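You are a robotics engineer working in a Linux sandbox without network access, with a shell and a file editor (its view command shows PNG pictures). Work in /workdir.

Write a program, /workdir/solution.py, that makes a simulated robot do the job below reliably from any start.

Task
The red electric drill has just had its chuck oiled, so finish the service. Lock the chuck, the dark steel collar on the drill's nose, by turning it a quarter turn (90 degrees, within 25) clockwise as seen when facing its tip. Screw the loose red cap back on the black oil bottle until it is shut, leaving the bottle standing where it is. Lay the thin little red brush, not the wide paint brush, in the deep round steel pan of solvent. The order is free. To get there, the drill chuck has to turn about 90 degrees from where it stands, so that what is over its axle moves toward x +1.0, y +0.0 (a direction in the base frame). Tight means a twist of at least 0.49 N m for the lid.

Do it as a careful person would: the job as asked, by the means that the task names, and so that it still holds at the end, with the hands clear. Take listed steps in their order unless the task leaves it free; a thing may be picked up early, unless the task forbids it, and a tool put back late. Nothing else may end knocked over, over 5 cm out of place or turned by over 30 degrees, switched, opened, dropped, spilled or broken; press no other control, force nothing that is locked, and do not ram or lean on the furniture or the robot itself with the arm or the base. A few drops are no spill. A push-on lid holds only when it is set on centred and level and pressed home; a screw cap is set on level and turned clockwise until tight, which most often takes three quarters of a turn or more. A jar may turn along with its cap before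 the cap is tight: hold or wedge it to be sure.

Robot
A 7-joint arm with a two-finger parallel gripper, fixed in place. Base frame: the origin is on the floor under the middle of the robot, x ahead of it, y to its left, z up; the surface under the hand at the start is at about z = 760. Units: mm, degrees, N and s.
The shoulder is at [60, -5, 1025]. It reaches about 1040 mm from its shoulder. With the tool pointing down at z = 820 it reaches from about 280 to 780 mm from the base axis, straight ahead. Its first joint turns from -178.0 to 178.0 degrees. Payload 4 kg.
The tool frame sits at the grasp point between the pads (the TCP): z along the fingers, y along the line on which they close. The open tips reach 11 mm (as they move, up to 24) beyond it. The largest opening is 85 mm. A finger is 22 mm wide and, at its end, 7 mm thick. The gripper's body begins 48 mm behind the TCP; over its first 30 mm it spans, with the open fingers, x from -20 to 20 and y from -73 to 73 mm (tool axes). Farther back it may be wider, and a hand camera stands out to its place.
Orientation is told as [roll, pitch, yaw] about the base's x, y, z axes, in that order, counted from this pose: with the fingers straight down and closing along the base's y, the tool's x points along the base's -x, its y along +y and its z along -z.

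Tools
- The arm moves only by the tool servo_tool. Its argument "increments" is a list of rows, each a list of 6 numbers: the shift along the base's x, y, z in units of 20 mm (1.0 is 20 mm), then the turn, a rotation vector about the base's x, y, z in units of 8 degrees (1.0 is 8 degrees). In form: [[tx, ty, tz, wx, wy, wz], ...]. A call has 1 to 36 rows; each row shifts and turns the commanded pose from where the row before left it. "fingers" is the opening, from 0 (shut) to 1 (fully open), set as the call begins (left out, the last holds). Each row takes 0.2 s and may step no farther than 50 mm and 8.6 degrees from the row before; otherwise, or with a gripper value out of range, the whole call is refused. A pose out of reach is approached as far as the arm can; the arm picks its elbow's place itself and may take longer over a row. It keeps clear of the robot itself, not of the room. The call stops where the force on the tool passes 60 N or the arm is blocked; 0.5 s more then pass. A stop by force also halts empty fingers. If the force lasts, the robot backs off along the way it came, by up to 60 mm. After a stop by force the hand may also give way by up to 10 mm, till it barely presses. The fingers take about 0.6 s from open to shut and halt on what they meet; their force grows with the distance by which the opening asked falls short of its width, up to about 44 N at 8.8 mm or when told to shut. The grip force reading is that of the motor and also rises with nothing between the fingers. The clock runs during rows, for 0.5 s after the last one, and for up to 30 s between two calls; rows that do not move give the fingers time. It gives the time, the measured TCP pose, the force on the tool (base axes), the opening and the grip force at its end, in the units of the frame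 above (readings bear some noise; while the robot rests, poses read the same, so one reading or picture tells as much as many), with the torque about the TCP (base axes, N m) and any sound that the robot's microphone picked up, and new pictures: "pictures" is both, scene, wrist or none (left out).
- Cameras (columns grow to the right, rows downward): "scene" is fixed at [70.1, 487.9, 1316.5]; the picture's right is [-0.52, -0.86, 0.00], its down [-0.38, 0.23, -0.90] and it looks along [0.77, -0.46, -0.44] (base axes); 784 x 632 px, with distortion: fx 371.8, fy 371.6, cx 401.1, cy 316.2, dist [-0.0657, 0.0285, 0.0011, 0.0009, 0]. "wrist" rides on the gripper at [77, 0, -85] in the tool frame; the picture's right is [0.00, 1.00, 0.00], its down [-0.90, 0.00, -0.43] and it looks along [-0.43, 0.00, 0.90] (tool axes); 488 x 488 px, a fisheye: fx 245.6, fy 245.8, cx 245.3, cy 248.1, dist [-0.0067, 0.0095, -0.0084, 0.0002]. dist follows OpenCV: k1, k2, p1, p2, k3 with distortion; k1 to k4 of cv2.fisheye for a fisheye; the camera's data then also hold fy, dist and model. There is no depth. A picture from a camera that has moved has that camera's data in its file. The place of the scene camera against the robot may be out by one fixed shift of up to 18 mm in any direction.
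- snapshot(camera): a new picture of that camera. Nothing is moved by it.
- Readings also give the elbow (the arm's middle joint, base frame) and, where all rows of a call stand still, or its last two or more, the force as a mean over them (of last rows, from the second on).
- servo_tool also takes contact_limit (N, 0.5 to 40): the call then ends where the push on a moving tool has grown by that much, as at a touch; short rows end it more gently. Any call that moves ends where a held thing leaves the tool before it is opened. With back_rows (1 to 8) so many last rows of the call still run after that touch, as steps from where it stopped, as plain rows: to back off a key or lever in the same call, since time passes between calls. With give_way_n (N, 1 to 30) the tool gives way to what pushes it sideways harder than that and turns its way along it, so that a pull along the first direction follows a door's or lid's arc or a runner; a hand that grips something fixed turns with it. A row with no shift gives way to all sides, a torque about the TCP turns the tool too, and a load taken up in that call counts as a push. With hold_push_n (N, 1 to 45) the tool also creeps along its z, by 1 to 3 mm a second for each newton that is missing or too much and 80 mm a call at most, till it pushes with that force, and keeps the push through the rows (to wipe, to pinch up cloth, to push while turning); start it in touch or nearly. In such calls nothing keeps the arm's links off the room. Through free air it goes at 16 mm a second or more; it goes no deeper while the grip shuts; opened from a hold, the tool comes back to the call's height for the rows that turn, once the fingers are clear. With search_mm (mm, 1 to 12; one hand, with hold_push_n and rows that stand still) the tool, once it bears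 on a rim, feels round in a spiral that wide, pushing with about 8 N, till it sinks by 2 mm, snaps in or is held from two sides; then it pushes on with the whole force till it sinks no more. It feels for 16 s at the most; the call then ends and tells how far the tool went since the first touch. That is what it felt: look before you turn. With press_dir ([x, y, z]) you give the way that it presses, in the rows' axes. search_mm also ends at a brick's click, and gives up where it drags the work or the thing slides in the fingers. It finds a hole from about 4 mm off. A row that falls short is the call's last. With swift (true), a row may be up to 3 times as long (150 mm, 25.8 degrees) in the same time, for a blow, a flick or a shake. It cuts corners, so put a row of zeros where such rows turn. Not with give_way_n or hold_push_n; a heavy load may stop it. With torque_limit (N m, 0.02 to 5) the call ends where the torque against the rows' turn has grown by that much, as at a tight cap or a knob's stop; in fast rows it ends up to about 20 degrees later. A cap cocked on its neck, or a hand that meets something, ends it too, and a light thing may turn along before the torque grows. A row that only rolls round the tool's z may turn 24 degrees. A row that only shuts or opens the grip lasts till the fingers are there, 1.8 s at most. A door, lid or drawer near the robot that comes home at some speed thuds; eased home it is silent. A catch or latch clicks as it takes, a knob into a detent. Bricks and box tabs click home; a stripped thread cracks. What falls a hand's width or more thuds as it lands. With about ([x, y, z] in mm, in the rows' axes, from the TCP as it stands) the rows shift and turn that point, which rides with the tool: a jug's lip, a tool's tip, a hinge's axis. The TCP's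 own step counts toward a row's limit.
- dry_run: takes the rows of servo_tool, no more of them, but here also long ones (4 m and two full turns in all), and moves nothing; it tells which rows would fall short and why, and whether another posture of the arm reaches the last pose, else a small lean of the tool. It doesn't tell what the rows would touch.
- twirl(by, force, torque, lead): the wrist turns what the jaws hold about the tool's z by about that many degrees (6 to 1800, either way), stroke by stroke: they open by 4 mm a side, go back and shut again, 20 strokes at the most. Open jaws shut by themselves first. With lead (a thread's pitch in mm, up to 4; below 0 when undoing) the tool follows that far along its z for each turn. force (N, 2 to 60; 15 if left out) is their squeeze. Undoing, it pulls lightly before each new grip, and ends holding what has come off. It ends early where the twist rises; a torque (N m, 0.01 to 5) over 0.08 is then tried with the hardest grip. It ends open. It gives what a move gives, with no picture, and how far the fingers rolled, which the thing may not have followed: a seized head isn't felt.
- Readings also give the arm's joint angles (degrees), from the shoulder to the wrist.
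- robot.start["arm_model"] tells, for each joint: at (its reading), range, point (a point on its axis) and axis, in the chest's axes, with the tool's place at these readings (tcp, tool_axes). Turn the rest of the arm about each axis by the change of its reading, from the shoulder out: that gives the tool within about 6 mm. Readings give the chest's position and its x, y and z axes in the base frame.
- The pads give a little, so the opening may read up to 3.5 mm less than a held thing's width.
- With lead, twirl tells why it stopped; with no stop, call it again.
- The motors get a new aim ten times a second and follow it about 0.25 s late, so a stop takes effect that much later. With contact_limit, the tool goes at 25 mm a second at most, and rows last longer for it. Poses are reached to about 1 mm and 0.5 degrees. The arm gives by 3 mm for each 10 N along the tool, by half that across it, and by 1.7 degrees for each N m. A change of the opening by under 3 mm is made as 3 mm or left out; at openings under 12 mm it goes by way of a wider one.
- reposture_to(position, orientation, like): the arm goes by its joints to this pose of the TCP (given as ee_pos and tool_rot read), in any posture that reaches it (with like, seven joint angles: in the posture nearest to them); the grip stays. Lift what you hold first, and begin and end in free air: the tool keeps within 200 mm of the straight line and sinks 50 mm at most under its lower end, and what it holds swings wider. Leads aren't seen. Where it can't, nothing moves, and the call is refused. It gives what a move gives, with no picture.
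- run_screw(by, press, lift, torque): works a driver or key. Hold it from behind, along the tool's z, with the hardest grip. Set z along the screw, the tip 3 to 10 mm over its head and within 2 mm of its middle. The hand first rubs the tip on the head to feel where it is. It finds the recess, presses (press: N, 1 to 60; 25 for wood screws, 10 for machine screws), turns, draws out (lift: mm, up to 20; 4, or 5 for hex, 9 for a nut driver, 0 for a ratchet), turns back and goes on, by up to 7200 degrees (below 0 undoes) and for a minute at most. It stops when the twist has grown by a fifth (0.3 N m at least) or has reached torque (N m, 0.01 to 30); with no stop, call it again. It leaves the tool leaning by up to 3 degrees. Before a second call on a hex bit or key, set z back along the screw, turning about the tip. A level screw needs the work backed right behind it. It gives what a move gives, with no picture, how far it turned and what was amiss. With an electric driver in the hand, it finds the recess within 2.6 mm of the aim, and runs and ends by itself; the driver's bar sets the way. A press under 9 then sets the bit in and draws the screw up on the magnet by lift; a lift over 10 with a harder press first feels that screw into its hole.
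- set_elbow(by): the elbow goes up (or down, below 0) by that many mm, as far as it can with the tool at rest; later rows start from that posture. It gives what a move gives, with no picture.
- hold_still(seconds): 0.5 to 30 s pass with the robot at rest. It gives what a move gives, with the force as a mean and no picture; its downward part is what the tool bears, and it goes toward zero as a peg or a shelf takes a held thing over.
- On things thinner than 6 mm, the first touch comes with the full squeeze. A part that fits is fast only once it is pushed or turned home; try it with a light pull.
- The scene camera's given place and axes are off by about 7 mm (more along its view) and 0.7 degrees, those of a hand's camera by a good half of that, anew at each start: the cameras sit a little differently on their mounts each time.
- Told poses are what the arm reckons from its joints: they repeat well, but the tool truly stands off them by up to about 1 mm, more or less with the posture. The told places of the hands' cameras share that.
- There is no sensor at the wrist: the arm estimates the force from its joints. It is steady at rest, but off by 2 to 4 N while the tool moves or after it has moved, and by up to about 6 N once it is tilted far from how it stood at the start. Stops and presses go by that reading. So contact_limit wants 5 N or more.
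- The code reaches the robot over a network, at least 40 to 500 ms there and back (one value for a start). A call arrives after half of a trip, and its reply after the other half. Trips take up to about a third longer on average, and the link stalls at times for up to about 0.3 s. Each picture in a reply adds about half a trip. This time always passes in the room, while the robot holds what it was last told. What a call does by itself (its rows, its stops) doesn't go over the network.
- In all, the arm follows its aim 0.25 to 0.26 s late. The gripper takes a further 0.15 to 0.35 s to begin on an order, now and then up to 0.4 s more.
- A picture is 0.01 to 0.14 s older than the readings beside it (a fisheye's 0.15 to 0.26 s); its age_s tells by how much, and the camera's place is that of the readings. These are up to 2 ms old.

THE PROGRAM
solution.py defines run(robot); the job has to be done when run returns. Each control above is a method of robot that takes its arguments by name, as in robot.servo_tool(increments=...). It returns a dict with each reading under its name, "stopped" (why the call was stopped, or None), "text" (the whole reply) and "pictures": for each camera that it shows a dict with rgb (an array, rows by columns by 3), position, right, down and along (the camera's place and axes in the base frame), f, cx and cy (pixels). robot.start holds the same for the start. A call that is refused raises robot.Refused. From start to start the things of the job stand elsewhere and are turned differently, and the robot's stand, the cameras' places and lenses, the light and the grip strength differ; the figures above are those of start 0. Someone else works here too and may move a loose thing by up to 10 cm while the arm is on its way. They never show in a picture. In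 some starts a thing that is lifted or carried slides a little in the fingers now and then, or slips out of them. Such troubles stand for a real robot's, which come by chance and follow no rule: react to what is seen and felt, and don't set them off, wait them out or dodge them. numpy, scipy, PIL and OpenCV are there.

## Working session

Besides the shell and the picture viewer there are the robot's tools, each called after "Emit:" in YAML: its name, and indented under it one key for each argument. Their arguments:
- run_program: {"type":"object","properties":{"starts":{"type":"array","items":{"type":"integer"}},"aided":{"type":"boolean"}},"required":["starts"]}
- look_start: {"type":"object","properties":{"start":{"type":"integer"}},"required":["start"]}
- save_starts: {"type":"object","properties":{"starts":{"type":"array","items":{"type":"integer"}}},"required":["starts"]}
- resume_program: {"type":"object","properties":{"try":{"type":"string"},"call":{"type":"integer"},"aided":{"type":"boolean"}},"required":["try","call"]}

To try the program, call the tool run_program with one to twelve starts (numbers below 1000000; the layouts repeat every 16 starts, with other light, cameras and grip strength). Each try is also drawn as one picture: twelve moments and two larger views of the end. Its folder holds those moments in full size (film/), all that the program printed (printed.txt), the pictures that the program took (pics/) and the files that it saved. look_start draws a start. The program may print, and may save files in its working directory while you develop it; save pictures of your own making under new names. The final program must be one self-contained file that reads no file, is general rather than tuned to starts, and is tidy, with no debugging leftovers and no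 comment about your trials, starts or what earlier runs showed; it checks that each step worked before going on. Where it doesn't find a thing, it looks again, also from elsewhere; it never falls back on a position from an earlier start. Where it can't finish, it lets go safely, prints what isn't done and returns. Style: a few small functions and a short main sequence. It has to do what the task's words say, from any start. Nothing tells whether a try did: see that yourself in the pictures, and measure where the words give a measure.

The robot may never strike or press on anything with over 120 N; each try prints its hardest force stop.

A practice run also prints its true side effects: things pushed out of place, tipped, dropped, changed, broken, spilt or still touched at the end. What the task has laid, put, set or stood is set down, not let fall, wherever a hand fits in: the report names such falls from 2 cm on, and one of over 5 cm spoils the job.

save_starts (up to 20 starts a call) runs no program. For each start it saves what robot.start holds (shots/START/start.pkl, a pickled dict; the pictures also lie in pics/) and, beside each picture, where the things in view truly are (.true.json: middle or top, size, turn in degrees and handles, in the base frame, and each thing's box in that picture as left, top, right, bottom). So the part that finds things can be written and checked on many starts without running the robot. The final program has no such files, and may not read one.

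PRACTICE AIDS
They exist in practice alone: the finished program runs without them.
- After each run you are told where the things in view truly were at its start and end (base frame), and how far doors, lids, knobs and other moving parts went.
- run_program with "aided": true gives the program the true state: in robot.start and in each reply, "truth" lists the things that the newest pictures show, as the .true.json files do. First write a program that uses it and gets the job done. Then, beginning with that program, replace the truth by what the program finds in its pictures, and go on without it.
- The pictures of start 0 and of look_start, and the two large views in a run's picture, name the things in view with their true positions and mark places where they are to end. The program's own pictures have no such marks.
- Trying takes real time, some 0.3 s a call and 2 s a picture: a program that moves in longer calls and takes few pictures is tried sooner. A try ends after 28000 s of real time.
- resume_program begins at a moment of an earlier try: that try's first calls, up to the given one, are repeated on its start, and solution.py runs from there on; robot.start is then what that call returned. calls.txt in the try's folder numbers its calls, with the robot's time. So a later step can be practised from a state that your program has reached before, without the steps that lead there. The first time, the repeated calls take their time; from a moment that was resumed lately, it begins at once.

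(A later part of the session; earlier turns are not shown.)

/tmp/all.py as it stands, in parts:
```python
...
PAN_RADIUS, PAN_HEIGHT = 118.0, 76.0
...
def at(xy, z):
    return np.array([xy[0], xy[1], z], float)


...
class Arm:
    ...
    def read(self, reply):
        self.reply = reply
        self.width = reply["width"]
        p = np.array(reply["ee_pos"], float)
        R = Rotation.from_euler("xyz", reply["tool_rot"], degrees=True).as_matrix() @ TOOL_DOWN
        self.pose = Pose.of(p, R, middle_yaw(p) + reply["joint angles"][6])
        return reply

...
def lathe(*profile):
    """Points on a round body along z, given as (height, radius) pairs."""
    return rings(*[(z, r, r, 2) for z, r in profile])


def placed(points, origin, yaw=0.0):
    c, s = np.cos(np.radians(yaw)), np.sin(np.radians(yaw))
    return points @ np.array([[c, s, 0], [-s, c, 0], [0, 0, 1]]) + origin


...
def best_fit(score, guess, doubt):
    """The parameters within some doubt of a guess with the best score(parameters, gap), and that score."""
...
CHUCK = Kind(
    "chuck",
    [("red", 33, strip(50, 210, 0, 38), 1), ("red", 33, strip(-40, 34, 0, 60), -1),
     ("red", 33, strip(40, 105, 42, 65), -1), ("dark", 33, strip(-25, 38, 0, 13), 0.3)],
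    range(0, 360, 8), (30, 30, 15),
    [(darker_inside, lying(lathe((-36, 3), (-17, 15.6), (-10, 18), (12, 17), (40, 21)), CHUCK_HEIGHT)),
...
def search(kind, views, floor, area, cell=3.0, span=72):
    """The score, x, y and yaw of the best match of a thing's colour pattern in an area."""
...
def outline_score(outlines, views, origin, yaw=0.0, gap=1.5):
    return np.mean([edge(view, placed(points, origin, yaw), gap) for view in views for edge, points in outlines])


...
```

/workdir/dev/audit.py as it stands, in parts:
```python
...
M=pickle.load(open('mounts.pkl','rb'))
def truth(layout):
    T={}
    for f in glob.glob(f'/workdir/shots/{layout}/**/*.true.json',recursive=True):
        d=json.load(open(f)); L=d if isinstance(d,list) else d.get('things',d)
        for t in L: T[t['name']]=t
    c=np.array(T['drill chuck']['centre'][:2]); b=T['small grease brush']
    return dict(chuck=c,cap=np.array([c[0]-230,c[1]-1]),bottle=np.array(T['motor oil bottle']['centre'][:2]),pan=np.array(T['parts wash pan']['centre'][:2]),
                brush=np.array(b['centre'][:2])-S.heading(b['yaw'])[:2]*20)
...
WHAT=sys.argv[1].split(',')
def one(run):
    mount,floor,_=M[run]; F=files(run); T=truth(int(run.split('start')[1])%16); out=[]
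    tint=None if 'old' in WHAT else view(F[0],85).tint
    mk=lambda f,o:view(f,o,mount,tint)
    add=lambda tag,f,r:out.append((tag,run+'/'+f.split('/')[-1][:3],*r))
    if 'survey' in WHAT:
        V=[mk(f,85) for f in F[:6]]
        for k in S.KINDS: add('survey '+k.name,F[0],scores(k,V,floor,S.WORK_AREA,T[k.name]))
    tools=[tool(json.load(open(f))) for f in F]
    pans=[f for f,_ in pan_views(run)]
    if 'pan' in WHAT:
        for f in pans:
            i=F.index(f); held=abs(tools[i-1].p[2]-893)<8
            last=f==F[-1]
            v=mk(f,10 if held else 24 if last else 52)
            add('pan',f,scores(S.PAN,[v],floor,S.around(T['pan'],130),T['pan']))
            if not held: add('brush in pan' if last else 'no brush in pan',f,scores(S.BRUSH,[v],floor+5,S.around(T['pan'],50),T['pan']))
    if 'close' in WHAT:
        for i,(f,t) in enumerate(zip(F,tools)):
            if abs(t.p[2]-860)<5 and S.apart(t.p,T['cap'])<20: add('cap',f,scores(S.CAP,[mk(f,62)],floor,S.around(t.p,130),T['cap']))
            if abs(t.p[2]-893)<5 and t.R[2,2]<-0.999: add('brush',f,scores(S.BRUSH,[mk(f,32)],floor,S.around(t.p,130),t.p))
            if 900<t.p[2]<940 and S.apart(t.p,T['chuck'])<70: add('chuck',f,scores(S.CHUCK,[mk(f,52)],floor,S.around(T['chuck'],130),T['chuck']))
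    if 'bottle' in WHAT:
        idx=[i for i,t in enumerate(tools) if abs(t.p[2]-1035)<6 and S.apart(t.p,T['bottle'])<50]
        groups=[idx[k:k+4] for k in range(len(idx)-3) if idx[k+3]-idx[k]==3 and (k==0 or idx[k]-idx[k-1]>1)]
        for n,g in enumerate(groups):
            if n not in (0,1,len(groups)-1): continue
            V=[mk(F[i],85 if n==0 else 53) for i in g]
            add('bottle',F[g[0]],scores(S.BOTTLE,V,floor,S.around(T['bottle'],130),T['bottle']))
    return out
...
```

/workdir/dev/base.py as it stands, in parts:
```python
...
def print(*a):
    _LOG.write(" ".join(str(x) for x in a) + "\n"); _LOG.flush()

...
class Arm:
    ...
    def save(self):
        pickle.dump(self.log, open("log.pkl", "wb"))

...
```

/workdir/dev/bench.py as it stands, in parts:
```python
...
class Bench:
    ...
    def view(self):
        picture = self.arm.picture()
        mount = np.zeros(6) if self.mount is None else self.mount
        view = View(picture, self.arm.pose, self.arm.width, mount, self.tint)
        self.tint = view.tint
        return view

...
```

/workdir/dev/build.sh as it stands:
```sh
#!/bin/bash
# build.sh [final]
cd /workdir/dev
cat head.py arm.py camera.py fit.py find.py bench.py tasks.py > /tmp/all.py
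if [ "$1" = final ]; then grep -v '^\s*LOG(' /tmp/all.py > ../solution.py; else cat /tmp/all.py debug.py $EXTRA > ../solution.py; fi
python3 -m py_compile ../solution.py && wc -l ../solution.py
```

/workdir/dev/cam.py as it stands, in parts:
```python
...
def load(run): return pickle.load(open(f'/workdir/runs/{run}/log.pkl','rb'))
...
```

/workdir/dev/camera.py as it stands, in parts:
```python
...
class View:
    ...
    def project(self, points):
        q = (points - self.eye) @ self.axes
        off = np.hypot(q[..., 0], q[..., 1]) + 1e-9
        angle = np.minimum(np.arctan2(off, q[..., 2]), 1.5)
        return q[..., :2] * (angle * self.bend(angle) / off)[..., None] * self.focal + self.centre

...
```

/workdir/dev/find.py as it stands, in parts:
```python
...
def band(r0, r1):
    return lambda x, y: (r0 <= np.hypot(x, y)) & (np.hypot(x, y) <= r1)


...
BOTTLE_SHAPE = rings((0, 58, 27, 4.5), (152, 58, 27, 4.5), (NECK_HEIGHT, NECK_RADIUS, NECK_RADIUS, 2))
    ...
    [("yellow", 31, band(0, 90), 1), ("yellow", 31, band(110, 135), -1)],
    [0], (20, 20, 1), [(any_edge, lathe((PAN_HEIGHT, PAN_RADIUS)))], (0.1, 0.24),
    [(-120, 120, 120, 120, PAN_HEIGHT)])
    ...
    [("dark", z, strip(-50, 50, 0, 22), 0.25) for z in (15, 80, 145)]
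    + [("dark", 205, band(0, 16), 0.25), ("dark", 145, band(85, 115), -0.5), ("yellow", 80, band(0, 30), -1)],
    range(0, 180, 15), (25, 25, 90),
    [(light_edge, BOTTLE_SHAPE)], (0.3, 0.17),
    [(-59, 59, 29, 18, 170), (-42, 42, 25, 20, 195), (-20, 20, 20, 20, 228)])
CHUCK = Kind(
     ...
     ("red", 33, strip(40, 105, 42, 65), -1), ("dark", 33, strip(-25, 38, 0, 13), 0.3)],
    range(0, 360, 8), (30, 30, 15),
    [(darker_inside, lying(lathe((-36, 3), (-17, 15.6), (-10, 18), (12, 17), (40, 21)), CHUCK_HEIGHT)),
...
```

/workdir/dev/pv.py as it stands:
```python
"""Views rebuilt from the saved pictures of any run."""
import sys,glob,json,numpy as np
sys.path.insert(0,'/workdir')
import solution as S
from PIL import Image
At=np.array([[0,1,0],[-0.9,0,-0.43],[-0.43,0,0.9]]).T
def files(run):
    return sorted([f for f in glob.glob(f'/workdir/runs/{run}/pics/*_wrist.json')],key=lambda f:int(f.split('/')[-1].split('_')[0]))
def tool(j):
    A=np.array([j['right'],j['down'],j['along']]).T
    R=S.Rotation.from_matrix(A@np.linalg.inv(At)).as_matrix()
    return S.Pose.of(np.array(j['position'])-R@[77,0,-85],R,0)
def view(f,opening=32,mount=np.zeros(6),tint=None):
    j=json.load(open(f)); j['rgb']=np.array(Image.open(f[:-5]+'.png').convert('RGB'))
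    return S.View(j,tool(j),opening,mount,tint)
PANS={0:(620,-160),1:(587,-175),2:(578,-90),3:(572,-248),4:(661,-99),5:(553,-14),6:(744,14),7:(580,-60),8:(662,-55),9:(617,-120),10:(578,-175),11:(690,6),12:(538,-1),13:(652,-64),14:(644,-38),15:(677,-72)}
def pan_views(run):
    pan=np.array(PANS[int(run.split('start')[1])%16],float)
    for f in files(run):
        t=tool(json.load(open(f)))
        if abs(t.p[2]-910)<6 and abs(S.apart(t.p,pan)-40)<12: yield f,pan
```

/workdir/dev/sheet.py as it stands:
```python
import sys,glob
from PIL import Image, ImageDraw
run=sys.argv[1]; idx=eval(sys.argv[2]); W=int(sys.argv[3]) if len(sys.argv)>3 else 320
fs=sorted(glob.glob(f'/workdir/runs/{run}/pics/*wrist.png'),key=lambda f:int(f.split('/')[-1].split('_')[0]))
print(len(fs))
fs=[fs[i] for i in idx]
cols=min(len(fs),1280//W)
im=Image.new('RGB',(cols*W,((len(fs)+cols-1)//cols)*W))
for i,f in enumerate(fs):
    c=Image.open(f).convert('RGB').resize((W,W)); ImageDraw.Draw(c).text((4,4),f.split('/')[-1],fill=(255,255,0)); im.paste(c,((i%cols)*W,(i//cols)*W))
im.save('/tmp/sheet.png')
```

```bash
cd /workdir/dev; cat > t1.py <<'EOF'
import sys; sys.argv=['x','none']
from audit import *
import cv2
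run='017_start108'; mount,floor,_=M[run]; F=files(run); T=truth(12); tint=view(F[0],85).tint
V=[view(f,85,mount,tint) for f in F[:6]]
print(T['chuck'],S.search(S.CHUCK,V,floor,S.WORK_AREA))
match,*g=S.search(S.CHUCK,V,floor,S.WORK_AREA)
fit,score=S.best_fit(lambda q,gap:S.outline_score(S.CHUCK.outlines,V,S.at(q,floor),q[2],gap),g,S.CHUCK.doubt); print(fit,score)
for gap in (4,1.5): print([[round(e(v,S.placed(p,S.at(T['chuck'],floor),90),gap),2) for v in V] for e,p in S.CHUCK.outlines])
ims=[]
for f,v in zip(F,V):
    im=np.array(Image.open(f[:-5]+'.png').convert('RGB'))
    for e,p in S.CHUCK.outlines:
        for o,y,c in ((T['chuck'],90,(0,255,0)),(fit,fit[2],(0,255,255))):
            cv2.polylines(im,[cv2.convexHull(v.project(S.placed(p,S.at(o,floor),y)).astype(np.int32))],True,c,1)
    ims.append(cv2.resize(im[:330],(420,284)))
Image.fromarray(np.vstack([np.hstack(ims[:3]),np.hstack(ims[3:])])).save('/tmp/a.png')
EOF
python3 t1.py; ./lg 014_start12 150 | grep -v " pic " | head -14
```

```text
[600. 431.] (0.6204782724380493, np.float64(635.0), np.float64(422.0), 112)
[651.42994172 412.73584192 121.24215583] 0.06488580256700516
[[np.float32(0.0), np.float32(-0.02), np.float32(-0.21), np.float32(0.46), np.float32(-0.16), np.float32(0.28)], [np.float32(0.0), np.float32(0.38), np.float32(0.4), np.float32(0.49), np.float32(0.47), np.float32(0.0)]]
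[[np.float32(0.0), np.float32(-0.0), np.float32(-0.07), np.float32(0.28), np.float32(-0.08), np.float32(0.12)], [np.float32(0.0), np.float32(0.23), np.float32(0.25), np.float32(0.27), np.float32(0.3), np.float32(0.0)]]
  39.2 calibrated [  0.   -2.2 -15.    0.1   0.    0.3] 759.5 544
  39.2 locate bottle 6 [594.9 319.2 -29.8] 0.58 0.41
  39.2 locate cap 6 [ 3.688e+02  4.322e+02 -2.000e-01] 0.84 0.25
  39.2 locate chuck 6 [593.8 446.4  87.5] 0.62 0.14
  39.2 locate pan 6 [539.9  -2.    1.2] 0.89 0.46
  39.2 locate brush 6 [380.5 229.   97.8] 0.78 0.31
  64.8 locate bottle 4 [594.9 318.4 150. ] 0.71 0.47
  64.8 top False [595.3 318.3 971.8] 0.52
  71.8 locate cap 1 [ 3.700e+02  4.304e+02 -1.000e-01] 0.77 0.51
  92.4 in hand [-1.3  0.3 24.8] 0.55
  98.1 neck again [595.5 318.5] 0.45
 100.6 in hand [-1.1  0.4 24.7] 0.55
 109.9 in hand [-0.9  0.3 24.7] 0.56
 109.9 seat 0 0 [ 0.4  0.  26. ] -0.6
```

View /tmp/a.png

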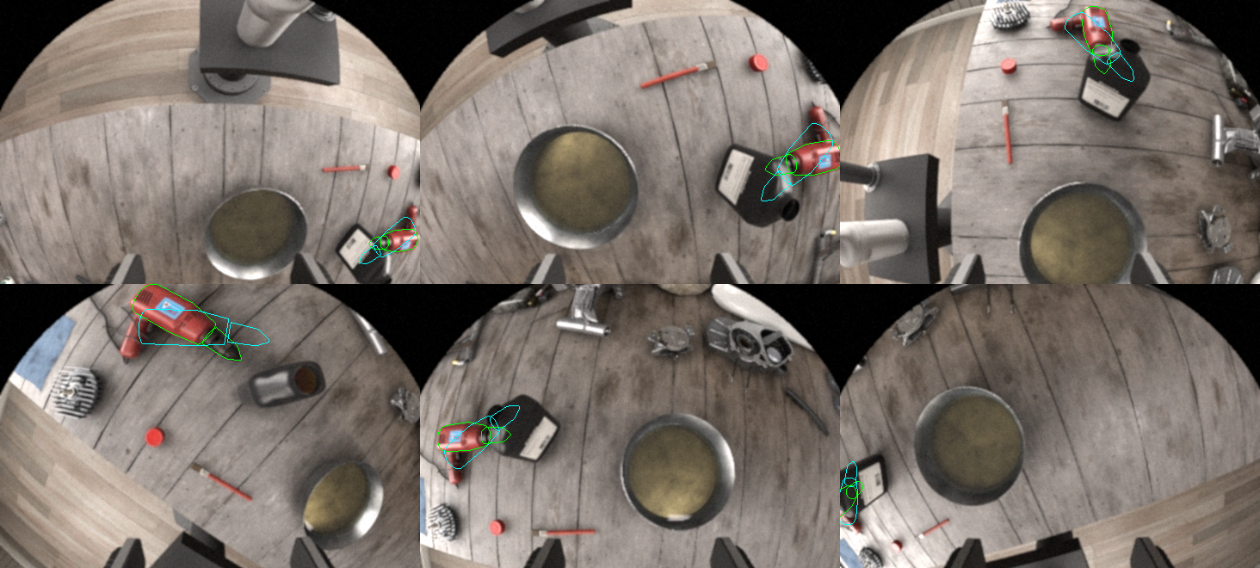

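```bash
cd /workdir/dev; python3 - <<'EOF'
p='find.py'; s=open(p).read()
a='''    [0], (20, 20, 1), [(any_edge, lathe((PAN_HEIGHT, PAN_RADIUS)))], (0.1, 0.24),'''
b='''    [0], (20, 20, 1), [(any_edge, lathe((PAN_HEIGHT, PAN_RADIUS)))], (0.25, 0.18),'''
assert a in s; s=s.replace(a,b)
a='''    + [("dark", 205, band(0, 16), 0.25), ("dark", 145, band(85, 115), -0.5), ("yellow", 80, band(0, 30), -1)],
    range(0, 180, 15), (25, 25, 90),
    [(light_edge, BOTTLE_SHAPE)], (0.3, 0.17),
'''
b='''    + [("dark", 205, band(0, 16), 0.25), ("red", 220, band(0, 16), 0.4),
       ("dark", 145, band(85, 115), -0.5), ("yellow", 80, band(0, 30), -1)],
    range(0, 180, 15), (25, 25, 90), [(light_edge, BOTTLE_SHAPE)], (0.3, 0.17),
'''
assert a in s; s=s.replace(a,b)
a="range(0, 360, 8), (30, 30, 15),"; b="range(0, 360, 8), (45, 30, 28),"
b="range(0, 360, 8), (42, 42, 26),"
assert a in s; s=s.replace(a,b)
open(p,'w').write(s)
p='audit.py'; s=open(p).read()
s=s.replace("for k in S.KINDS: add(","for k in ([S.BOTTLE,S.CHUCK] if 'two' in WHAT else S.KINDS): add(")
s=s.replace("add('bottle',","add('bottle %s'%('capped' if n else 'open'),")
open(p,'w').write(s)
EOF
./build.sh final; time python3 audit.py survey,two,close,bottle,v
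```

```text
961 ../solution.py
bottle capped    96 match [0.62, 0.65, 0.7, 0.76, 0.87] outline [0.34, 0.34, 0.39, 0.44, 0.51] guess off [7.0, 8.0, 9.0] err [1.3, 4.65, 10.1]
       ('016_start21/225', 0.62, 0.42, 8, 1.9) ('015_start27/091', 0.66, 0.34, 6, 0.3) ('017_start108/214', 0.67, 0.38, 7, 10.1)
bottle open      48 match [0.73, 0.74, 0.78, 0.82, 0.82] outline [0.44, 0.45, 0.49, 0.55, 0.57] guess off [8.0, 11.0, 13.0] err [0.5, 1.16, 1.6]
       ('020_start4219/028', 0.73, 0.5, 9, 0.4) ('015_start22/028', 0.78, 0.44, 8, 1.1) ('020_start3109/028', 0.74, 0.48, 10, 1.6)
brush            60 match [0.68, 0.7, 0.74, 0.76, 0.77] outline [0.39, 0.41, 0.48, 0.53, 0.55] guess off [2.0, 4.0, 4.0] err [1.15, 2.46, 98.9]
       ('015_start23/270', 0.68, 0.43, 3, 98.9) ('015_start29/311', 0.7, 0.39, 0, 2.4) ('015_start23/270', 0.68, 0.43, 3, 98.9)
cap              48 match [0.77, 0.77, 0.77, 0.77, 0.77] outline [0.47, 0.49, 0.54, 0.59, 0.61] guess off [7.0, 8.0, 8.0] err [0.9, 1.6, 2.2]
       ('014_start0/044', 0.77, 0.56, 7, 1.5) ('014_start5/043', 0.77, 0.47, 7, 0.1) ('020_start3109/044', 0.77, 0.52, 7, 2.2)
chuck            102 match [0.71, 0.73, 0.74, 0.76, 0.78] outline [0.26, 0.29, 0.33, 0.38, 0.38] guess off [7.0, 15.0, 16.0] err [1.6, 2.89, 4.1]
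       ('015_start22/284', 0.71, 0.32, 4, 0.8) ('014_start12/206', 0.74, 0.26, 5, 0.5) ('020_start3109/255', 0.74, 0.32, 15, 4.1)
survey bottle    48 match [0.57, 0.6, 0.66, 0.71, 0.74] outline [0.34, 0.35, 0.42, 0.5, 0.53] guess off [6.0, 13.0, 13.0] err [0.85, 2.0, 3.4]
       ('014_start12/000', 0.57, 0.42, 5, 1.7) ('020_start2000/000', 0.66, 0.34, 9, 0.8) ('020_start3109/000', 0.67, 0.44, 6, 3.4)
survey chuck     48 match [0.62, 0.69, 0.77, 0.84, 0.85] outline [0.06, 0.17, 0.24, 0.29, 0.31] guess off [9.0, 14.0, 45.0] err [2.5, 15.5, 55.2]
       ('014_start12/000', 0.62, 0.14, 45, 17.1) ('017_start108/000', 0.62, 0.06, 19, 55.2) ('017_start108/000', 0.62, 0.06, 19, 55.2)
bottle (0.3, 0.17); cap (0.45, 0.17); chuck (0.45, 0.08); pan (0.25, 0.18); brush (0.25, 0.1); 
real	4m30.316s
user	8m38.455s
sys	0m8.386s
```

```bash
cd /workdir/dev; sed -i "s/tint=None if 'old' in WHAT else view(F\[0\],85).tint/tint=None if 'old' in WHAT else view(F[1],85).tint/; s/V=\[mk(f,85) for f in F\[:6\]\]/V=[mk(f,85) for f in F[1:7]]/" audit.py; time python3 audit.py survey,pan,v
```

```text
brush in pan     47 match [0.63, 0.65, 0.72, 0.75, 0.76] outline [0.34, 0.35, 0.39, 0.43, 0.44] guess off [2.0, 4.7, 5.0] err [21.0, 23.32, 24.4]
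       ('020_start3109/351', 0.63, 0.38, 1, 16.8) ('020_start3108/256', 0.65, 0.34, 1, 24.4) ('020_start3108/256', 0.65, 0.34, 1, 24.4)
no brush in pan  59 match [0.0, 0.0, 0.0, 0.0, 0.0] outline [0.0, 0.0, 0.01, 0.01, 0.01] guess off [7.0, 11.0, 13.0] err [67.2, 76.75, 79.6]
       ('014_start0/243', 0.0, 0.01, 8, 74.0) ('014_start12/245', 0.0, 0.0, 10, 62.4) ('015_start31/261', 0.0, 0.01, 10, 79.6)
pan              158 match [0.6, 0.63, 0.7, 0.75, 0.76] outline [0.29, 0.32, 0.39, 0.49, 0.55] guess off [5.0, 9.0, 12.0] err [1.2, 4.0, 5.2]
       ('020_start4217/345', 0.6, 0.37, 6, 2.0) ('020_start3108/235', 0.7, 0.29, 3, 4.1) ('020_start3109/343', 0.62, 0.37, 8, 5.2)
survey bottle    48 match [0.58, 0.61, 0.66, 0.71, 0.72] outline [0.34, 0.38, 0.45, 0.51, 0.55] guess off [6.0, 11.65, 13.0] err [0.9, 1.96, 3.2]
       ('017_start108/000', 0.58, 0.41, 4, 1.8) ('020_start2000/000', 0.66, 0.34, 6, 0.5) ('020_start3109/000', 0.66, 0.45, 6, 3.2)
survey brush     48 match [0.75, 0.76, 0.82, 0.86, 0.87] outline [0.21, 0.23, 0.37, 0.48, 0.5] guess off [1.0, 3.0, 5.0] err [1.65, 2.6, 3.9]
       ('014_start5/000', 0.75, 0.21, 3, 2.2) ('014_start5/000', 0.75, 0.21, 3, 2.2) ('015_start22/000', 0.81, 0.23, 2, 3.9)
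survey cap       48 match [0.79, 0.87, 0.91, 0.94, 0.94] outline [0.24, 0.26, 0.36, 0.5, 0.57] guess off [3.0, 5.65, 7.0] err [0.9, 2.1, 3.0]
       ('017_start108/000', 0.79, 0.24, 7, 1.8) ('014_start12/000', 0.84, 0.24, 5, 3.0) ('014_start12/000', 0.84, 0.24, 5, 3.0)
survey chuck     48 match [0.62, 0.7, 0.77, 0.83, 0.85] outline [0.13, 0.17, 0.24, 0.3, 0.3] guess off [9.0, 14.0, 18.0] err [2.4, 15.82, 17.0]
       ('014_start12/000', 0.62, 0.13, 18, 16.7) ('014_start12/000', 0.62, 0.13, 18, 16.7) ('017_start108/000', 0.63, 0.13, 3, 17.0)
survey pan       48 match [0.71, 0.76, 0.87, 0.91, 0.92] outline [0.28, 0.3, 0.45, 0.51, 0.54] guess off [3.0, 5.0, 5.0] err [1.55, 2.6, 3.3]
       ('020_start3110/000', 0.71, 0.51, 4, 0.9) ('015_start19/000', 0.87, 0.28, 3, 1.9) ('020_start3108/000', 0.82, 0.41, 2, 3.3)
bottle (0.3, 0.17); cap (0.45, 0.17); chuck (0.45, 0.08); pan (0.25, 0.18); brush (0.25, 0.1); 
real	3m12.470s
user	6m1.605s
sys	0m8.325s
```

```bash
cd /workdir/dev; python3 - <<'EOF'
from pv import *
F=files('020_start4217')
print([(i,f[-14:-11],[round(x) for x in tool(json.load(open(f))).p]) for i,f in enumerate(F)][10:34])
EOF
sed -n 44,58p ../runs/020_start4217/calls.txt | tr '\n' ';'; python3 sheet.py 020_start4217 "[11,12,13,14,15,16,23,24]"
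```

```text
[(10, '039', [651, 189, 1034]), (11, '044', [471, 430, 860]), (12, '066', [472, 430, 784]), (13, '074', [521, 122, 1100]), (14, '077', [481, 30, 1098]), (15, '081', [440, 328, 1129]), (16, '085', [460, 99, 1138]), (17, '088', [478, -160, 1129]), (18, '092', [520, 220, 1099]), (19, '096', [634, 229, 1034]), (20, '099', [594, 213, 1033]), (21, '103', [609, 173, 1034]), (22, '106', [650, 189, 1034]), (23, '111', [563, 283, 859]), (24, '131', [563, 284, 784]), (25, '135', [650, 188, 1033]), (26, '138', [623, 202, 1028]), (27, '141', [624, 201, 991]), (28, '147', [650, 188, 1034]), (29, '151', [609, 172, 1034]), (30, '154', [595, 214, 1034]), (31, '157', [634, 229, 1033]), (32, '171', [624, 201, 990]), (33, '177', [625, 200, 989])]
44 83.0 s servo_tool;45 86.3 s servo_tool;46 87.3 s servo_tool;47 88.3 s servo_tool;48 89.4 s servo_tool;49 90.4 s servo_tool;50 91.5 s servo_tool;51 93.4 s servo_tool;52 94.5 s servo_tool;53 94.8 s snapshot;54 99.0 s servo_tool;55 100.5 s servo_tool;56 101.7 s servo_tool;57 103.9 s servo_tool;58 105.0 s servo_tool;63
```

View /tmp/sheet.png

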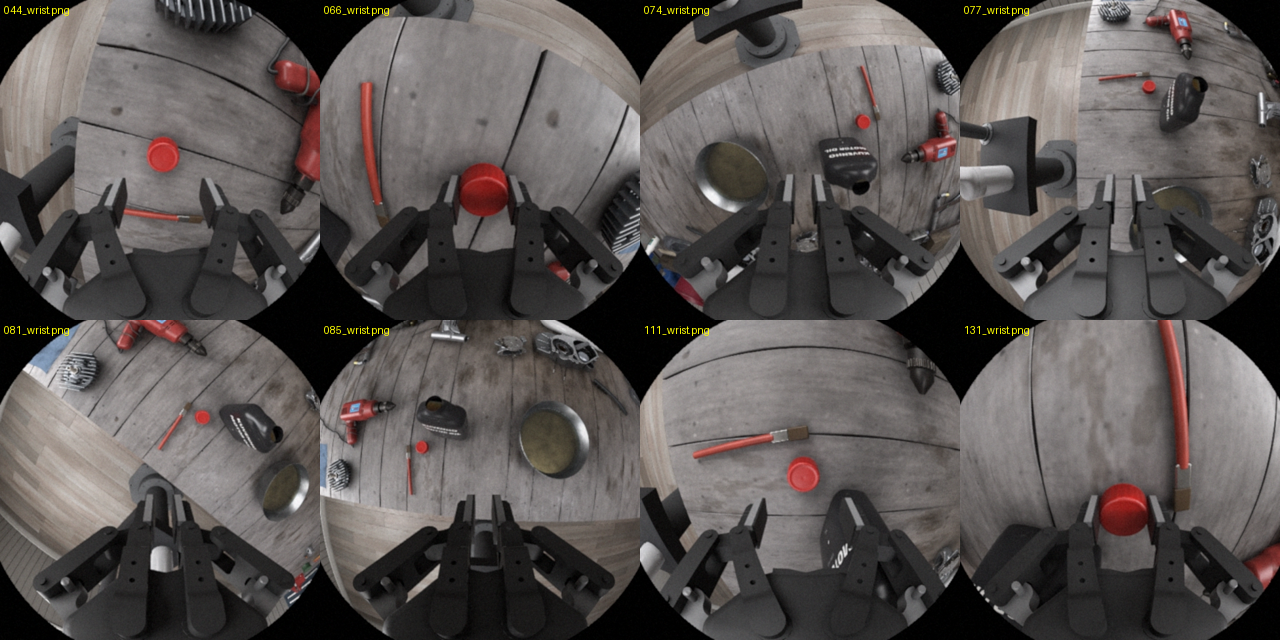

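Emit:
run_program:
  starts: [4219,51020,51021,51022,51023,62000,62001,62002,62003,73012,73013,73014]

```text
start 4219: the program ran to its end; ended at 408 s after 262 calls; force stops 0; side effects: none; picture: runs/021_start4219/film.png
truly, at the start (base frame, mm): drill chuck middle [600.0, 381.0, 793.0], turned to -0.0 degrees (shut 0.0, open 360.0); motor oil bottle middle [569.0, 182.0, 871.0], turned 168.0 degrees; small grease brush middle [447.0, -15.0, 765.0], turned -112.0 degrees; parts wash pan middle [690.0, 6.0, 798.0], turned 2.0 degrees
truly, at the end (base frame, mm): drill chuck middle [599.0, 380.0, 793.0], turned to -95.0 degrees (shut 0.0, open 360.0); motor oil bottle middle [571.0, 180.0, 871.0], turned 172.0 degrees; parts wash pan middle [690.0, 6.0, 798.0], turned 2.0 degrees; lid middle [571.0, 180.0, 976.0], turned -28.0 degrees
truly, parts that move: drill chuck turns from 0 (shut) to 360 (open) degrees: -0 at the start, -95 to -0 on the way, -95 at the end; drill trigger slides from 0 (shut) to 6 (open) mm: -0 at the start, -0 to -0 on the way, -0 at the end; roller lever turns from 0 (shut) to 18 (open) degrees: 0.1 at the start, 0.1 to 0.1 on the way, 0.1 at the end; selector wheel turns from -36 (shut) to 36 (open) degrees: 0 at the start, 0 to 0 on the way, 0 at the end; lever roller turns from 0 (shut) to 360 (open) degrees: 0.1 at the start, 0.1 to 0.1 on the way, 0.1 at the end
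lock_chuck: a move was cut short: stopped in row 10: the torque grew by the amount asked; the commanded pose is now the measured one
The service is finished.

start 51020: the program ran to its end; ended at 420 s after 243 calls; force stops 0; side effects: none; picture: runs/021_start51020/film.png
truly, at the start (base frame, mm): drill chuck middle [600.0, 431.0, 793.0], turned to -0.0 degrees (shut 0.0, open 360.0); motor oil bottle middle [595.0, 318.0, 871.0], turned 150.0 degrees; small grease brush middle [378.0, 249.0, 765.0], turned 98.0 degrees; parts wash pan middle [538.0, -1.0, 798.0], turned -113.0 degrees
truly, at the end (base frame, mm): drill chuck middle [600.0, 430.0, 793.0], turned to -89.7 degrees (shut 0.0, open 360.0); motor oil bottle middle [598.0, 317.0, 871.0], turned 151.0 degrees; parts wash pan middle [538.0, -1.0, 798.0], turned -113.0 degrees; lid middle [598.0, 317.0, 976.0], turned -24.0 degrees
truly, parts that move: drill chuck turns from 0 (shut) to 360 (open) degrees: -0 at the start, -89.7 to -0 on the way, -89.7 at the end; drill trigger slides from 0 (shut) to 6 (open) mm: -0 at the start, -0 to -0 on the way, -0 at the end; roller lever turns from 0 (shut) to 18 (open) degrees: 0.1 at the start, 0.1 to 0.1 on the way, 0.1 at the end; selector wheel turns from -36 (shut) to 36 (open) degrees: 0 at the start, 0 to 0 on the way, 0 at the end; lever roller turns from 0 (shut) to 360 (open) degrees: 0.1 at the start, 0.1 to 0.1 on the way, 0.1 at the end
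The service is finished.

start 51021: the program ran to its end; ended at 404 s after 218 calls; force stops 0; side effects: none; picture: runs/021_start51021/film.png
truly, at the start (base frame, mm): drill chuck middle [650.0, 381.0, 793.0], turned to -0.0 degrees (shut 0.0, open 360.0); motor oil bottle middle [611.0, 219.0, 871.0], turned 30.0 degrees; small grease brush middle [453.0, -5.0, 765.0], turned 122.0 degrees; parts wash pan middle [652.0, -64.0, 798.0], turned 100.0 degrees
truly, at the end (base frame, mm): drill chuck middle [650.0, 381.0, 793.0], turned to -91.2 degrees (shut 0.0, open 360.0); motor oil bottle middle [614.0, 215.0, 871.0], turned 28.0 degrees; parts wash pan middle [652.0, -64.0, 798.0], turned 100.0 degrees; lid middle [614.0, 215.0, 976.0], turned -31.0 degrees
truly, parts that move: drill chuck turns from 0 (shut) to 360 (open) degrees: -0 at the start, -91.2 to -0 on the way, -91.2 at the end; drill trigger slides from 0 (shut) to 6 (open) mm: -0 at the start, -0 to -0 on the way, -0 at the end; roller lever turns from 0 (shut) to 18 (open) degrees: 0.1 at the start, 0.1 to 0.1 on the way, 0.1 at the end; selector wheel turns from -36 (shut) to 36 (open) degrees: 0 at the start, 0 to 0 on the way, 0 at the end; lever roller turns from 0 (shut) to 360 (open) degrees: 0.1 at the start, 0.1 to 0.1 on the way, 0.1 at the end
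The service is finished.

start 51022: the program ran to its end; ended at 401 s after 241 calls; force stops 0; side effects: none; picture: runs/021_start51022/film.png
truly, at the start (base frame, mm): drill chuck middle [650.0, 331.0, 793.0], turned to -0.0 degrees (shut 0.0, open 360.0); motor oil bottle middle [604.0, 220.0, 871.0], turned 67.0 degrees; small grease brush middle [413.0, -117.0, 765.0], turned -49.0 degrees; parts wash pan middle [644.0, -38.0, 798.0], turned -159.0 degrees
truly, at the end (base frame, mm): drill chuck middle [649.0, 330.0, 793.0], turned to -91.2 degrees (shut 0.0, open 360.0); motor oil bottle middle [604.0, 219.0, 871.0], turned 65.0 degrees; parts wash pan middle [644.0, -38.0, 798.0], turned -159.0 degrees; lid middle [604.0, 219.0, 976.0], turned -24.0 degrees
truly, parts that move: drill chuck turns from 0 (shut) to 360 (open) degrees: -0 at the start, -91.2 to -0 on the way, -91.2 at the end; drill trigger slides from 0 (shut) to 6 (open) mm: -0 at the start, -0 to -0 on the way, -0 at the end; roller lever turns from 0 (shut) to 18 (open) degrees: 0.1 at the start, 0.1 to 0.1 on the way, 0.1 at the end; lever roller turns from 0 (shut) to 360 (open) degrees: 0.1 at the start, 0.1 to 0.1 on the way, 0.1 at the end; selector wheel turns from -36 (shut) to 36 (open) degrees: 0 at the start, 0 to 0 on the way, 0 at the end
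The service is finished.

start 51023: the program ran to its end; ended at 493 s after 267 calls; force stops 0; side effects: none; picture: runs/021_start51023/film.png
truly, at the start (base frame, mm): drill chuck middle [700.0, 381.0, 793.0], turned to -0.0 degrees (shut 0.0, open 360.0); motor oil bottle middle [647.0, 182.0, 871.0], turned 169.0 degrees; small grease brush middle [471.0, 212.0, 765.0], turned -45.0 degrees; parts wash pan middle [677.0, -72.0, 798.0], turned -170.0 degrees
truly, at the end (base frame, mm): drill chuck middle [700.0, 380.0, 793.0], turned to -91.9 degrees (shut 0.0, open 360.0); motor oil bottle middle [648.0, 178.0, 871.0], turned 171.0 degrees; parts wash pan middle [677.0, -72.0, 798.0], turned -170.0 degrees; lid middle [648.0, 178.0, 976.0], turned -26.0 degrees
truly, parts that move: drill chuck turns from 0 (shut) to 360 (open) degrees: -0 at the start, -91.9 to -0 on the way, -91.9 at the end; drill trigger slides from 0 (shut) to 6 (open) mm: -0 at the start, -0 to -0 on the way, -0 at the end; roller lever turns from 0 (shut) to 18 (open) degrees: 0.1 at the start, 0.1 to 0.1 on the way, 0.1 at the end; selector wheel turns from -36 (shut) to 36 (open) degrees: 0 at the start, 0 to 0 on the way, 0 at the end; lever roller turns from 0 (shut) to 360 (open) degrees: 0.1 at the start, 0.1 to 0.1 on the way, 0.1 at the end
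The service is finished.

start 62000: the program ran to its end; ended at 369 s after 250 calls; force stops 0; side effects: none; picture: runs/021_start62000/film.png
truly, at the start (base frame, mm): drill chuck middle [650.0, 381.0, 793.0], turned to -0.0 degrees (shut 0.0, open 360.0); motor oil bottle middle [647.0, 230.0, 871.0], turned 15.0 degrees; small grease brush middle [392.0, 156.0, 765.0], turned 169.0 degrees; parts wash pan middle [620.0, -160.0, 798.0], turned -24.0 degrees
truly, at the end (base frame, mm): drill chuck middle [649.0, 380.0, 793.0], turned to -91.6 degrees (shut 0.0, open 360.0); motor oil bottle middle [648.0, 228.0, 871.0], turned 15.0 degrees; parts wash pan middle [620.0, -160.0, 798.0], turned -24.0 degrees; lid middle [648.0, 228.0, 976.0], turned -26.0 degrees
truly, parts that move: drill chuck turns from 0 (shut) to 360 (open) degrees: -0 at the start, -91.6 to -0 on the way, -91.6 at the end; drill trigger slides from 0 (shut) to 6 (open) mm: -0 at the start, -0 to -0 on the way, -0 at the end; roller lever turns from 0 (shut) to 18 (open) degrees: 0.1 at the start, 0.1 to 0.1 on the way, 0.1 at the end; selector wheel turns from -36 (shut) to 36 (open) degrees: 0 at the start, 0 to 0 on the way, 0 at the end; lever roller turns from 0 (shut) to 360 (open) degrees: 0.1 at the start, 0.1 to 0.1 on the way, 0.1 at the end
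The service is finished.

start 62001: the program ran to its end; ended at 322 s after 208 calls; force stops 0; side effects: none; picture: runs/021_start62001/film.png
truly, at the start (base frame, mm): drill chuck middle [650.0, 381.0, 793.0], turned to -0.0 degrees (shut 0.0, open 360.0); motor oil bottle middle [615.0, 203.0, 871.0], turned -27.0 degrees; small grease brush middle [403.0, 273.0, 765.0], turned -178.0 degrees; parts wash pan middle [587.0, -175.0, 798.0], turned -27.0 degrees; lid middle [420.0, 380.0, 771.0], turned -90.0 degrees
truly, at the end (base frame, mm): drill chuck middle [650.0, 380.0, 793.0], turned to -91.1 degrees (shut 0.0, open 360.0); motor oil bottle middle [616.0, 202.0, 871.0], turned -28.0 degrees; parts wash pan middle [587.0, -175.0, 798.0], turned -27.0 degrees; lid middle [616.0, 202.0, 976.0], turned -32.0 degrees
truly, parts that move: drill chuck turns from 0 (shut) to 360 (open) degrees: -0 at the start, -91.4 to -0 on the way, -91.1 at the end; drill trigger slides from 0 (shut) to 6 (open) mm: -0 at the start, -0 to -0 on the way, -0 at the end; roller lever turns from 0 (shut) to 18 (open) degrees: 0.1 at the start, 0.1 to 0.1 on the way, 0.1 at the end; selector wheel turns from -36 (shut) to 36 (open) degrees: 0 at the start, 0 to 0 on the way, 0 at the end; lever roller turns from 0 (shut) to 360 (open) degrees: 0.1 at the start, 0.1 to 0.1 on the way, 0.1 at the end
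The service is finished.

start 62002: the program ran to its end; ended at 347 s after 237 calls; force stops 0; side effects: none; picture: runs/021_start62002/film.png
truly, at the start (base frame, mm): drill chuck middle [600.0, 331.0, 793.0], turned to -0.0 degrees (shut 0.0, open 360.0); motor oil bottle middle [570.0, 171.0, 871.0], turned -113.0 degrees; small grease brush middle [423.0, 207.0, 765.0], turned 77.0 degrees; parts wash pan middle [578.0, -90.0, 798.0], turned -13.0 degrees; lid middle [370.0, 330.0, 771.0], turned -90.0 degrees; spark plug middle [350.0, 550.0, 810.0], turned -70.0 degrees; electric drill middle [552.0, 453.0, 793.0], turned -90.0 degrees; drill trigger middle [554.0, 484.0, 777.0], slid to -0.0 (shut 0.0, open 6.0)
truly, at the end (base frame, mm): drill chuck middle [600.0, 330.0, 793.0], turned to -90.4 degrees (shut 0.0, open 360.0); motor oil bottle middle [572.0, 170.0, 871.0], turned -112.0 degrees; parts wash pan middle [578.0, -90.0, 798.0], turned -13.0 degrees; lid middle [572.0, 170.0, 976.0], turned -27.0 degrees
truly, parts that move: drill chuck turns from 0 (shut) to 360 (open) degrees: -0 at the start, -90.4 to -0 on the way, -90.4 at the end; drill trigger slides from 0 (shut) to 6 (open) mm: -0 at the start, -0 to -0 on the way, -0 at the end; lever roller turns from 0 (shut) to 360 (open) degrees: 0.1 at the start, 0.1 to 0.1 on the way, 0.1 at the end; roller lever turns from 0 (shut) to 18 (open) degrees: 0.1 at the start, 0.1 to 0.1 on the way, 0.1 at the end; selector wheel turns from -36 (shut) to 36 (open) degrees: 0 at the start, 0 to 0 on the way, 0 at the end
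The service is finished.

start 62003: the program ran to its end; ended at 459 s after 250 calls; force stops 0; side effects: none; picture: runs/021_start62003/film.png
truly, at the start (base frame, mm): drill chuck middle [650.0, 331.0, 793.0], turned to -0.0 degrees (shut 0.0, open 360.0); motor oil bottle middle [602.0, 206.0, 871.0], turned 85.0 degrees; small grease brush middle [626.0, 49.0, 765.0], turned -168.0 degrees; parts wash pan middle [572.0, -248.0, 798.0], turned 174.0 degrees; lid middle [420.0, 330.0, 771.0], turned -90.0 degrees
truly, at the end (base frame, mm): drill chuck middle [650.0, 331.0, 793.0], turned to -92.9 degrees (shut 0.0, open 360.0); motor oil bottle middle [603.0, 207.0, 871.0], turned 84.0 degrees; parts wash pan middle [572.0, -248.0, 798.0], turned 174.0 degrees; lid middle [603.0, 207.0, 976.0], turned -23.0 degrees
truly, parts that move: drill chuck turns from 0 (shut) to 360 (open) degrees: -0 at the start, -92.9 to -0 on the way, -92.9 at the end; drill trigger slides from 0 (shut) to 6 (open) mm: -0 at the start, -0 to -0 on the way, -0 at the end; roller lever turns from 0 (shut) to 18 (open) degrees: 0.1 at the start, 0.1 to 0.1 on the way, 0.1 at the end; lever roller turns from 0 (shut) to 360 (open) degrees: 0.1 at the start, 0.1 to 0.1 on the way, 0.1 at the end; selector wheel turns from -36 (shut) to 36 (open) degrees: 0 at the start, 0 to 0 on the way, 0 at the end
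The service is finished.

start 73012: the program ran to its end; ended at 372 s after 244 calls; force stops 0; side effects: none; picture: runs/021_start73012/film.png
truly, at the start (base frame, mm): drill chuck middle [700.0, 331.0, 793.0], turned to -0.0 degrees (shut 0.0, open 360.0); motor oil bottle middle [638.0, 149.0, 871.0], turned -73.0 degrees; small grease brush middle [429.0, 183.0, 765.0], turned -133.0 degrees; parts wash pan middle [661.0, -99.0, 798.0], turned 159.0 degrees
truly, at the end (base frame, mm): drill chuck middle [699.0, 330.0, 793.0], turned to -91.2 degrees (shut 0.0, open 360.0); motor oil bottle middle [637.0, 146.0, 871.0], turned -71.0 degrees; parts wash pan middle [661.0, -99.0, 798.0], turned 159.0 degrees; lid middle [637.0, 146.0, 976.0], turned -6.0 degrees
truly, parts that move: drill chuck turns from 0 (shut) to 360 (open) degrees: -0 at the start, -91.2 to -0 on the way, -91.2 at the end; drill trigger slides from 0 (shut) to 6 (open) mm: -0 at the start, -0 to -0 on the way, -0 at the end; roller lever turns from 0 (shut) to 18 (open) degrees: 0.1 at the start, 0.1 to 0.1 on the way, 0.1 at the end; selector wheel turns from -36 (shut) to 36 (open) degrees: 0 at the start, 0 to 0 on the way, 0 at the end; lever roller turns from 0 (shut) to 360 (open) degrees: 0.1 at the start, 0.1 to 0.1 on the way, 0.1 at the end
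The service is finished.

start 73013: the program ran to its end; ended at 743 s after 459 calls; force stops 0; side effects: motor oil tipped; spilled 573 ml or g; motor oil was pushed out of place; something was spilt; picture: runs/021_start73013/film.png
truly, at the start (base frame, mm): drill chuck middle [600.0, 381.0, 793.0], turned to -0.0 degrees (shut 0.0, open 360.0); motor oil bottle middle [627.0, 270.0, 871.0], turned -10.0 degrees; small grease brush middle [360.0, 319.0, 765.0], turned -13.0 degrees; parts wash pan middle [553.0, -14.0, 798.0], turned -75.0 degrees; lid middle [370.0, 380.0, 771.0], turned -90.0 degrees
truly, at the end (base frame, mm): drill chuck middle [600.0, 381.0, 793.0], turned to -94.6 degrees (shut 0.0, open 360.0); motor oil bottle middle [704.0, 362.0, 789.0], turned -24.0 degrees; parts wash pan middle [553.0, -14.0, 798.0], turned -75.0 degrees
truly, parts that move: drill chuck turns from 0 (shut) to 360 (open) degrees: -0 at the start, -94.6 to -0 on the way, -94.6 at the end; drill trigger slides from 0 (shut) to 6 (open) mm: -0 at the start, -0 to -0 on the way, -0 at the end; roller lever turns from 0 (shut) to 18 (open) degrees: 0.1 at the start, 0.1 to 0.1 on the way, 0.1 at the end; lever roller turns from 0 (shut) to 360 (open) degrees: 0.1 at the start, 0.1 to 0.1 on the way, 0.1 at the end; selector wheel turns from -36 (shut) to 36 (open) degrees: 0 at the start, 0 to 0 on the way, 0 at the end
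shut_bottle: the cap does not go onto the neck
shut_bottle: the cap does not go onto the neck
shut_bottle: the bottle is not where it was
shut_bottle: the bottle is not where it was
shut_bottle: the bottle is not where it was
Not done: the bottle is not shut

start 73014: the program ran to its end; ended at 406 s after 256 calls; force stops 0; side effects: none; picture: runs/021_start73014/film.png
truly, at the start (base frame, mm): drill chuck middle [650.0, 331.0, 793.0], turned to -0.0 degrees (shut 0.0, open 360.0); motor oil bottle middle [562.0, 226.0, 871.0], turned -71.0 degrees; small grease brush middle [358.0, -168.0, 765.0], turned -73.0 degrees; parts wash pan middle [744.0, 14.0, 798.0], turned -179.0 degrees; lid middle [420.0, 330.0, 771.0], turned -90.0 degrees
truly, at the end (base frame, mm): drill chuck middle [650.0, 329.0, 793.0], turned to -88.3 degrees (shut 0.0, open 360.0); motor oil bottle middle [563.0, 225.0, 871.0], turned -70.0 degrees; parts wash pan middle [744.0, 14.0, 798.0], turned -179.0 degrees; lid middle [563.0, 225.0, 976.0], turned -19.0 degrees
truly, parts that move: drill chuck turns from 0 (shut) to 360 (open) degrees: -0 at the start, -88.3 to 0.2 on the way, -88.3 at the end; drill trigger slides from 0 (shut) to 6 (open) mm: -0 at the start, -0 to -0 on the way, -0 at the end; roller lever turns from 0 (shut) to 18 (open) degrees: 0.1 at the start, 0.1 to 0.1 on the way, 0.1 at the end; selector wheel turns from -36 (shut) to 36 (open) degrees: 0 at the start, 0 to 0 on the way, 0 at the end
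The service is finished.
```

```bash
cd /workdir/dev; cp ../solution.py final_v3.py; python3 - <<'EOF'
from pv import *
F=files('021_start73013')
print([(i,f[-14:-11],[round(float(x),1) for x in tool(json.load(open(f))).p]) for i,f in enumerate(F)][7:44])
print([(i,[round(float(x)) for x in tool(json.load(open(f))).p]) for i,f in enumerate(F)][44:90])
EOF
python3 sheet.py 021_start73013 "[11,12,13,14,15,16,25,39]"
```

```text
[(7, '028', [636.7, 300.0, 1034.1]), (8, '032', [600.2, 280.3, 1034.3]), (9, '035', [618.3, 241.9, 1033.8]), (10, '039', [657.2, 260.9, 1034.3]), (11, '045', [369.3, 378.7, 860.1]), (12, '067', [371.1, 380.1, 784.6]), (13, '071', [656.1, 260.7, 1034.0]), (14, '074', [627.7, 271.4, 1028.1]), (15, '078', [628.2, 271.6, 1007.2]), (16, '081', [628.5, 271.9, 1007.5]), (17, '085', [628.5, 270.7, 1007.7]), (18, '088', [629.5, 272.4, 1007.6]), (19, '092', [626.5, 271.1, 1007.6]), (20, '095', [629.7, 270.1, 1007.6]), (21, '099', [628.1, 273.2, 1007.5]), (22, '102', [627.6, 269.6, 1007.6]), (23, '106', [630.6, 272.2, 1007.7]), (24, '109', [626.3, 271.6, 1007.5]), (25, '113', [629.4, 269.7, 1007.6]), (26, '116', [629.5, 273.4, 1007.4]), (27, '120', [626.1, 270.2, 1007.5]), (28, '123', [631.1, 270.3, 1007.5]), (29, '127', [626.6, 272.8, 1007.3]), (30, '130', [628.3, 268.9, 1007.5]), (31, '134', [630.3, 273.1, 1007.4]), (32, '137', [625.7, 271.4, 1007.6]), (33, '141', [631.2, 269.8, 1007.3]), (34, '144', [627.4, 274.3, 1007.3]), (35, '147', [626.8, 268.3, 1007.2]), (36, '151', [631.3, 271.6, 1007.5]), (37, '154', [626.3, 272.8, 1007.3]), (38, '157', [628.5, 268.1, 1007.2]), (39, '161', [630.6, 274.7, 1007.3]), (40, '170', [520.7, 121.3, 1098.5]), (41, '174', [480.8, 30.9, 1098.4]), (42, '177', [440.2, 328.8, 1129.1]), (43, '180', [459.9, 99.0, 1138.8])]
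[(44, [478, -161, 1129]), (45, [519, 219, 1099]), (46, [668, 302, 1034]), (47, [630, 282, 1033]), (48, [649, 243, 1034]), (49, [687, 263, 1034]), (50, [359, 414, 859]), (51, [359, 414, 785]), (52, [686, 263, 1035]), (53, [658, 274, 1029]), (54, [659, 274, 1008]), (55, [658, 274, 1008]), (56, [659, 272, 1008]), (57, [659, 274, 1008]), (58, [658, 274, 1008]), (59, [660, 273, 1008]), (60, [658, 275, 1008]), (61, [658, 272, 1008]), (62, [661, 273, 1008]), (63, [657, 275, 1008]), (64, [659, 271, 1007]), (65, [659, 276, 1008]), (66, [657, 272, 1007]), (67, [661, 273, 1008]), (68, [657, 275, 1008]), (69, [658, 271, 1007]), (70, [660, 275, 1008]), (71, [656, 274, 1008]), (72, [661, 272, 1007]), (73, [658, 276, 1007]), (74, [657, 271, 1007]), (75, [661, 274, 1007]), (76, [656, 275, 1007]), (77, [659, 270, 1007]), (78, [660, 277, 1007]), (79, [522, 121, 1099]), (80, [482, 30, 1099]), (81, [440, 328, 1128]), (82, [460, 99, 1139]), (83, [479, -161, 1129]), (84, [519, 220, 1099]), (85, [679, 318, 1034]), (86, [640, 297, 1034]), (87, [660, 259, 1033]), (88, [699, 279, 1035]), (89, [521, 121, 1099])]
121
```

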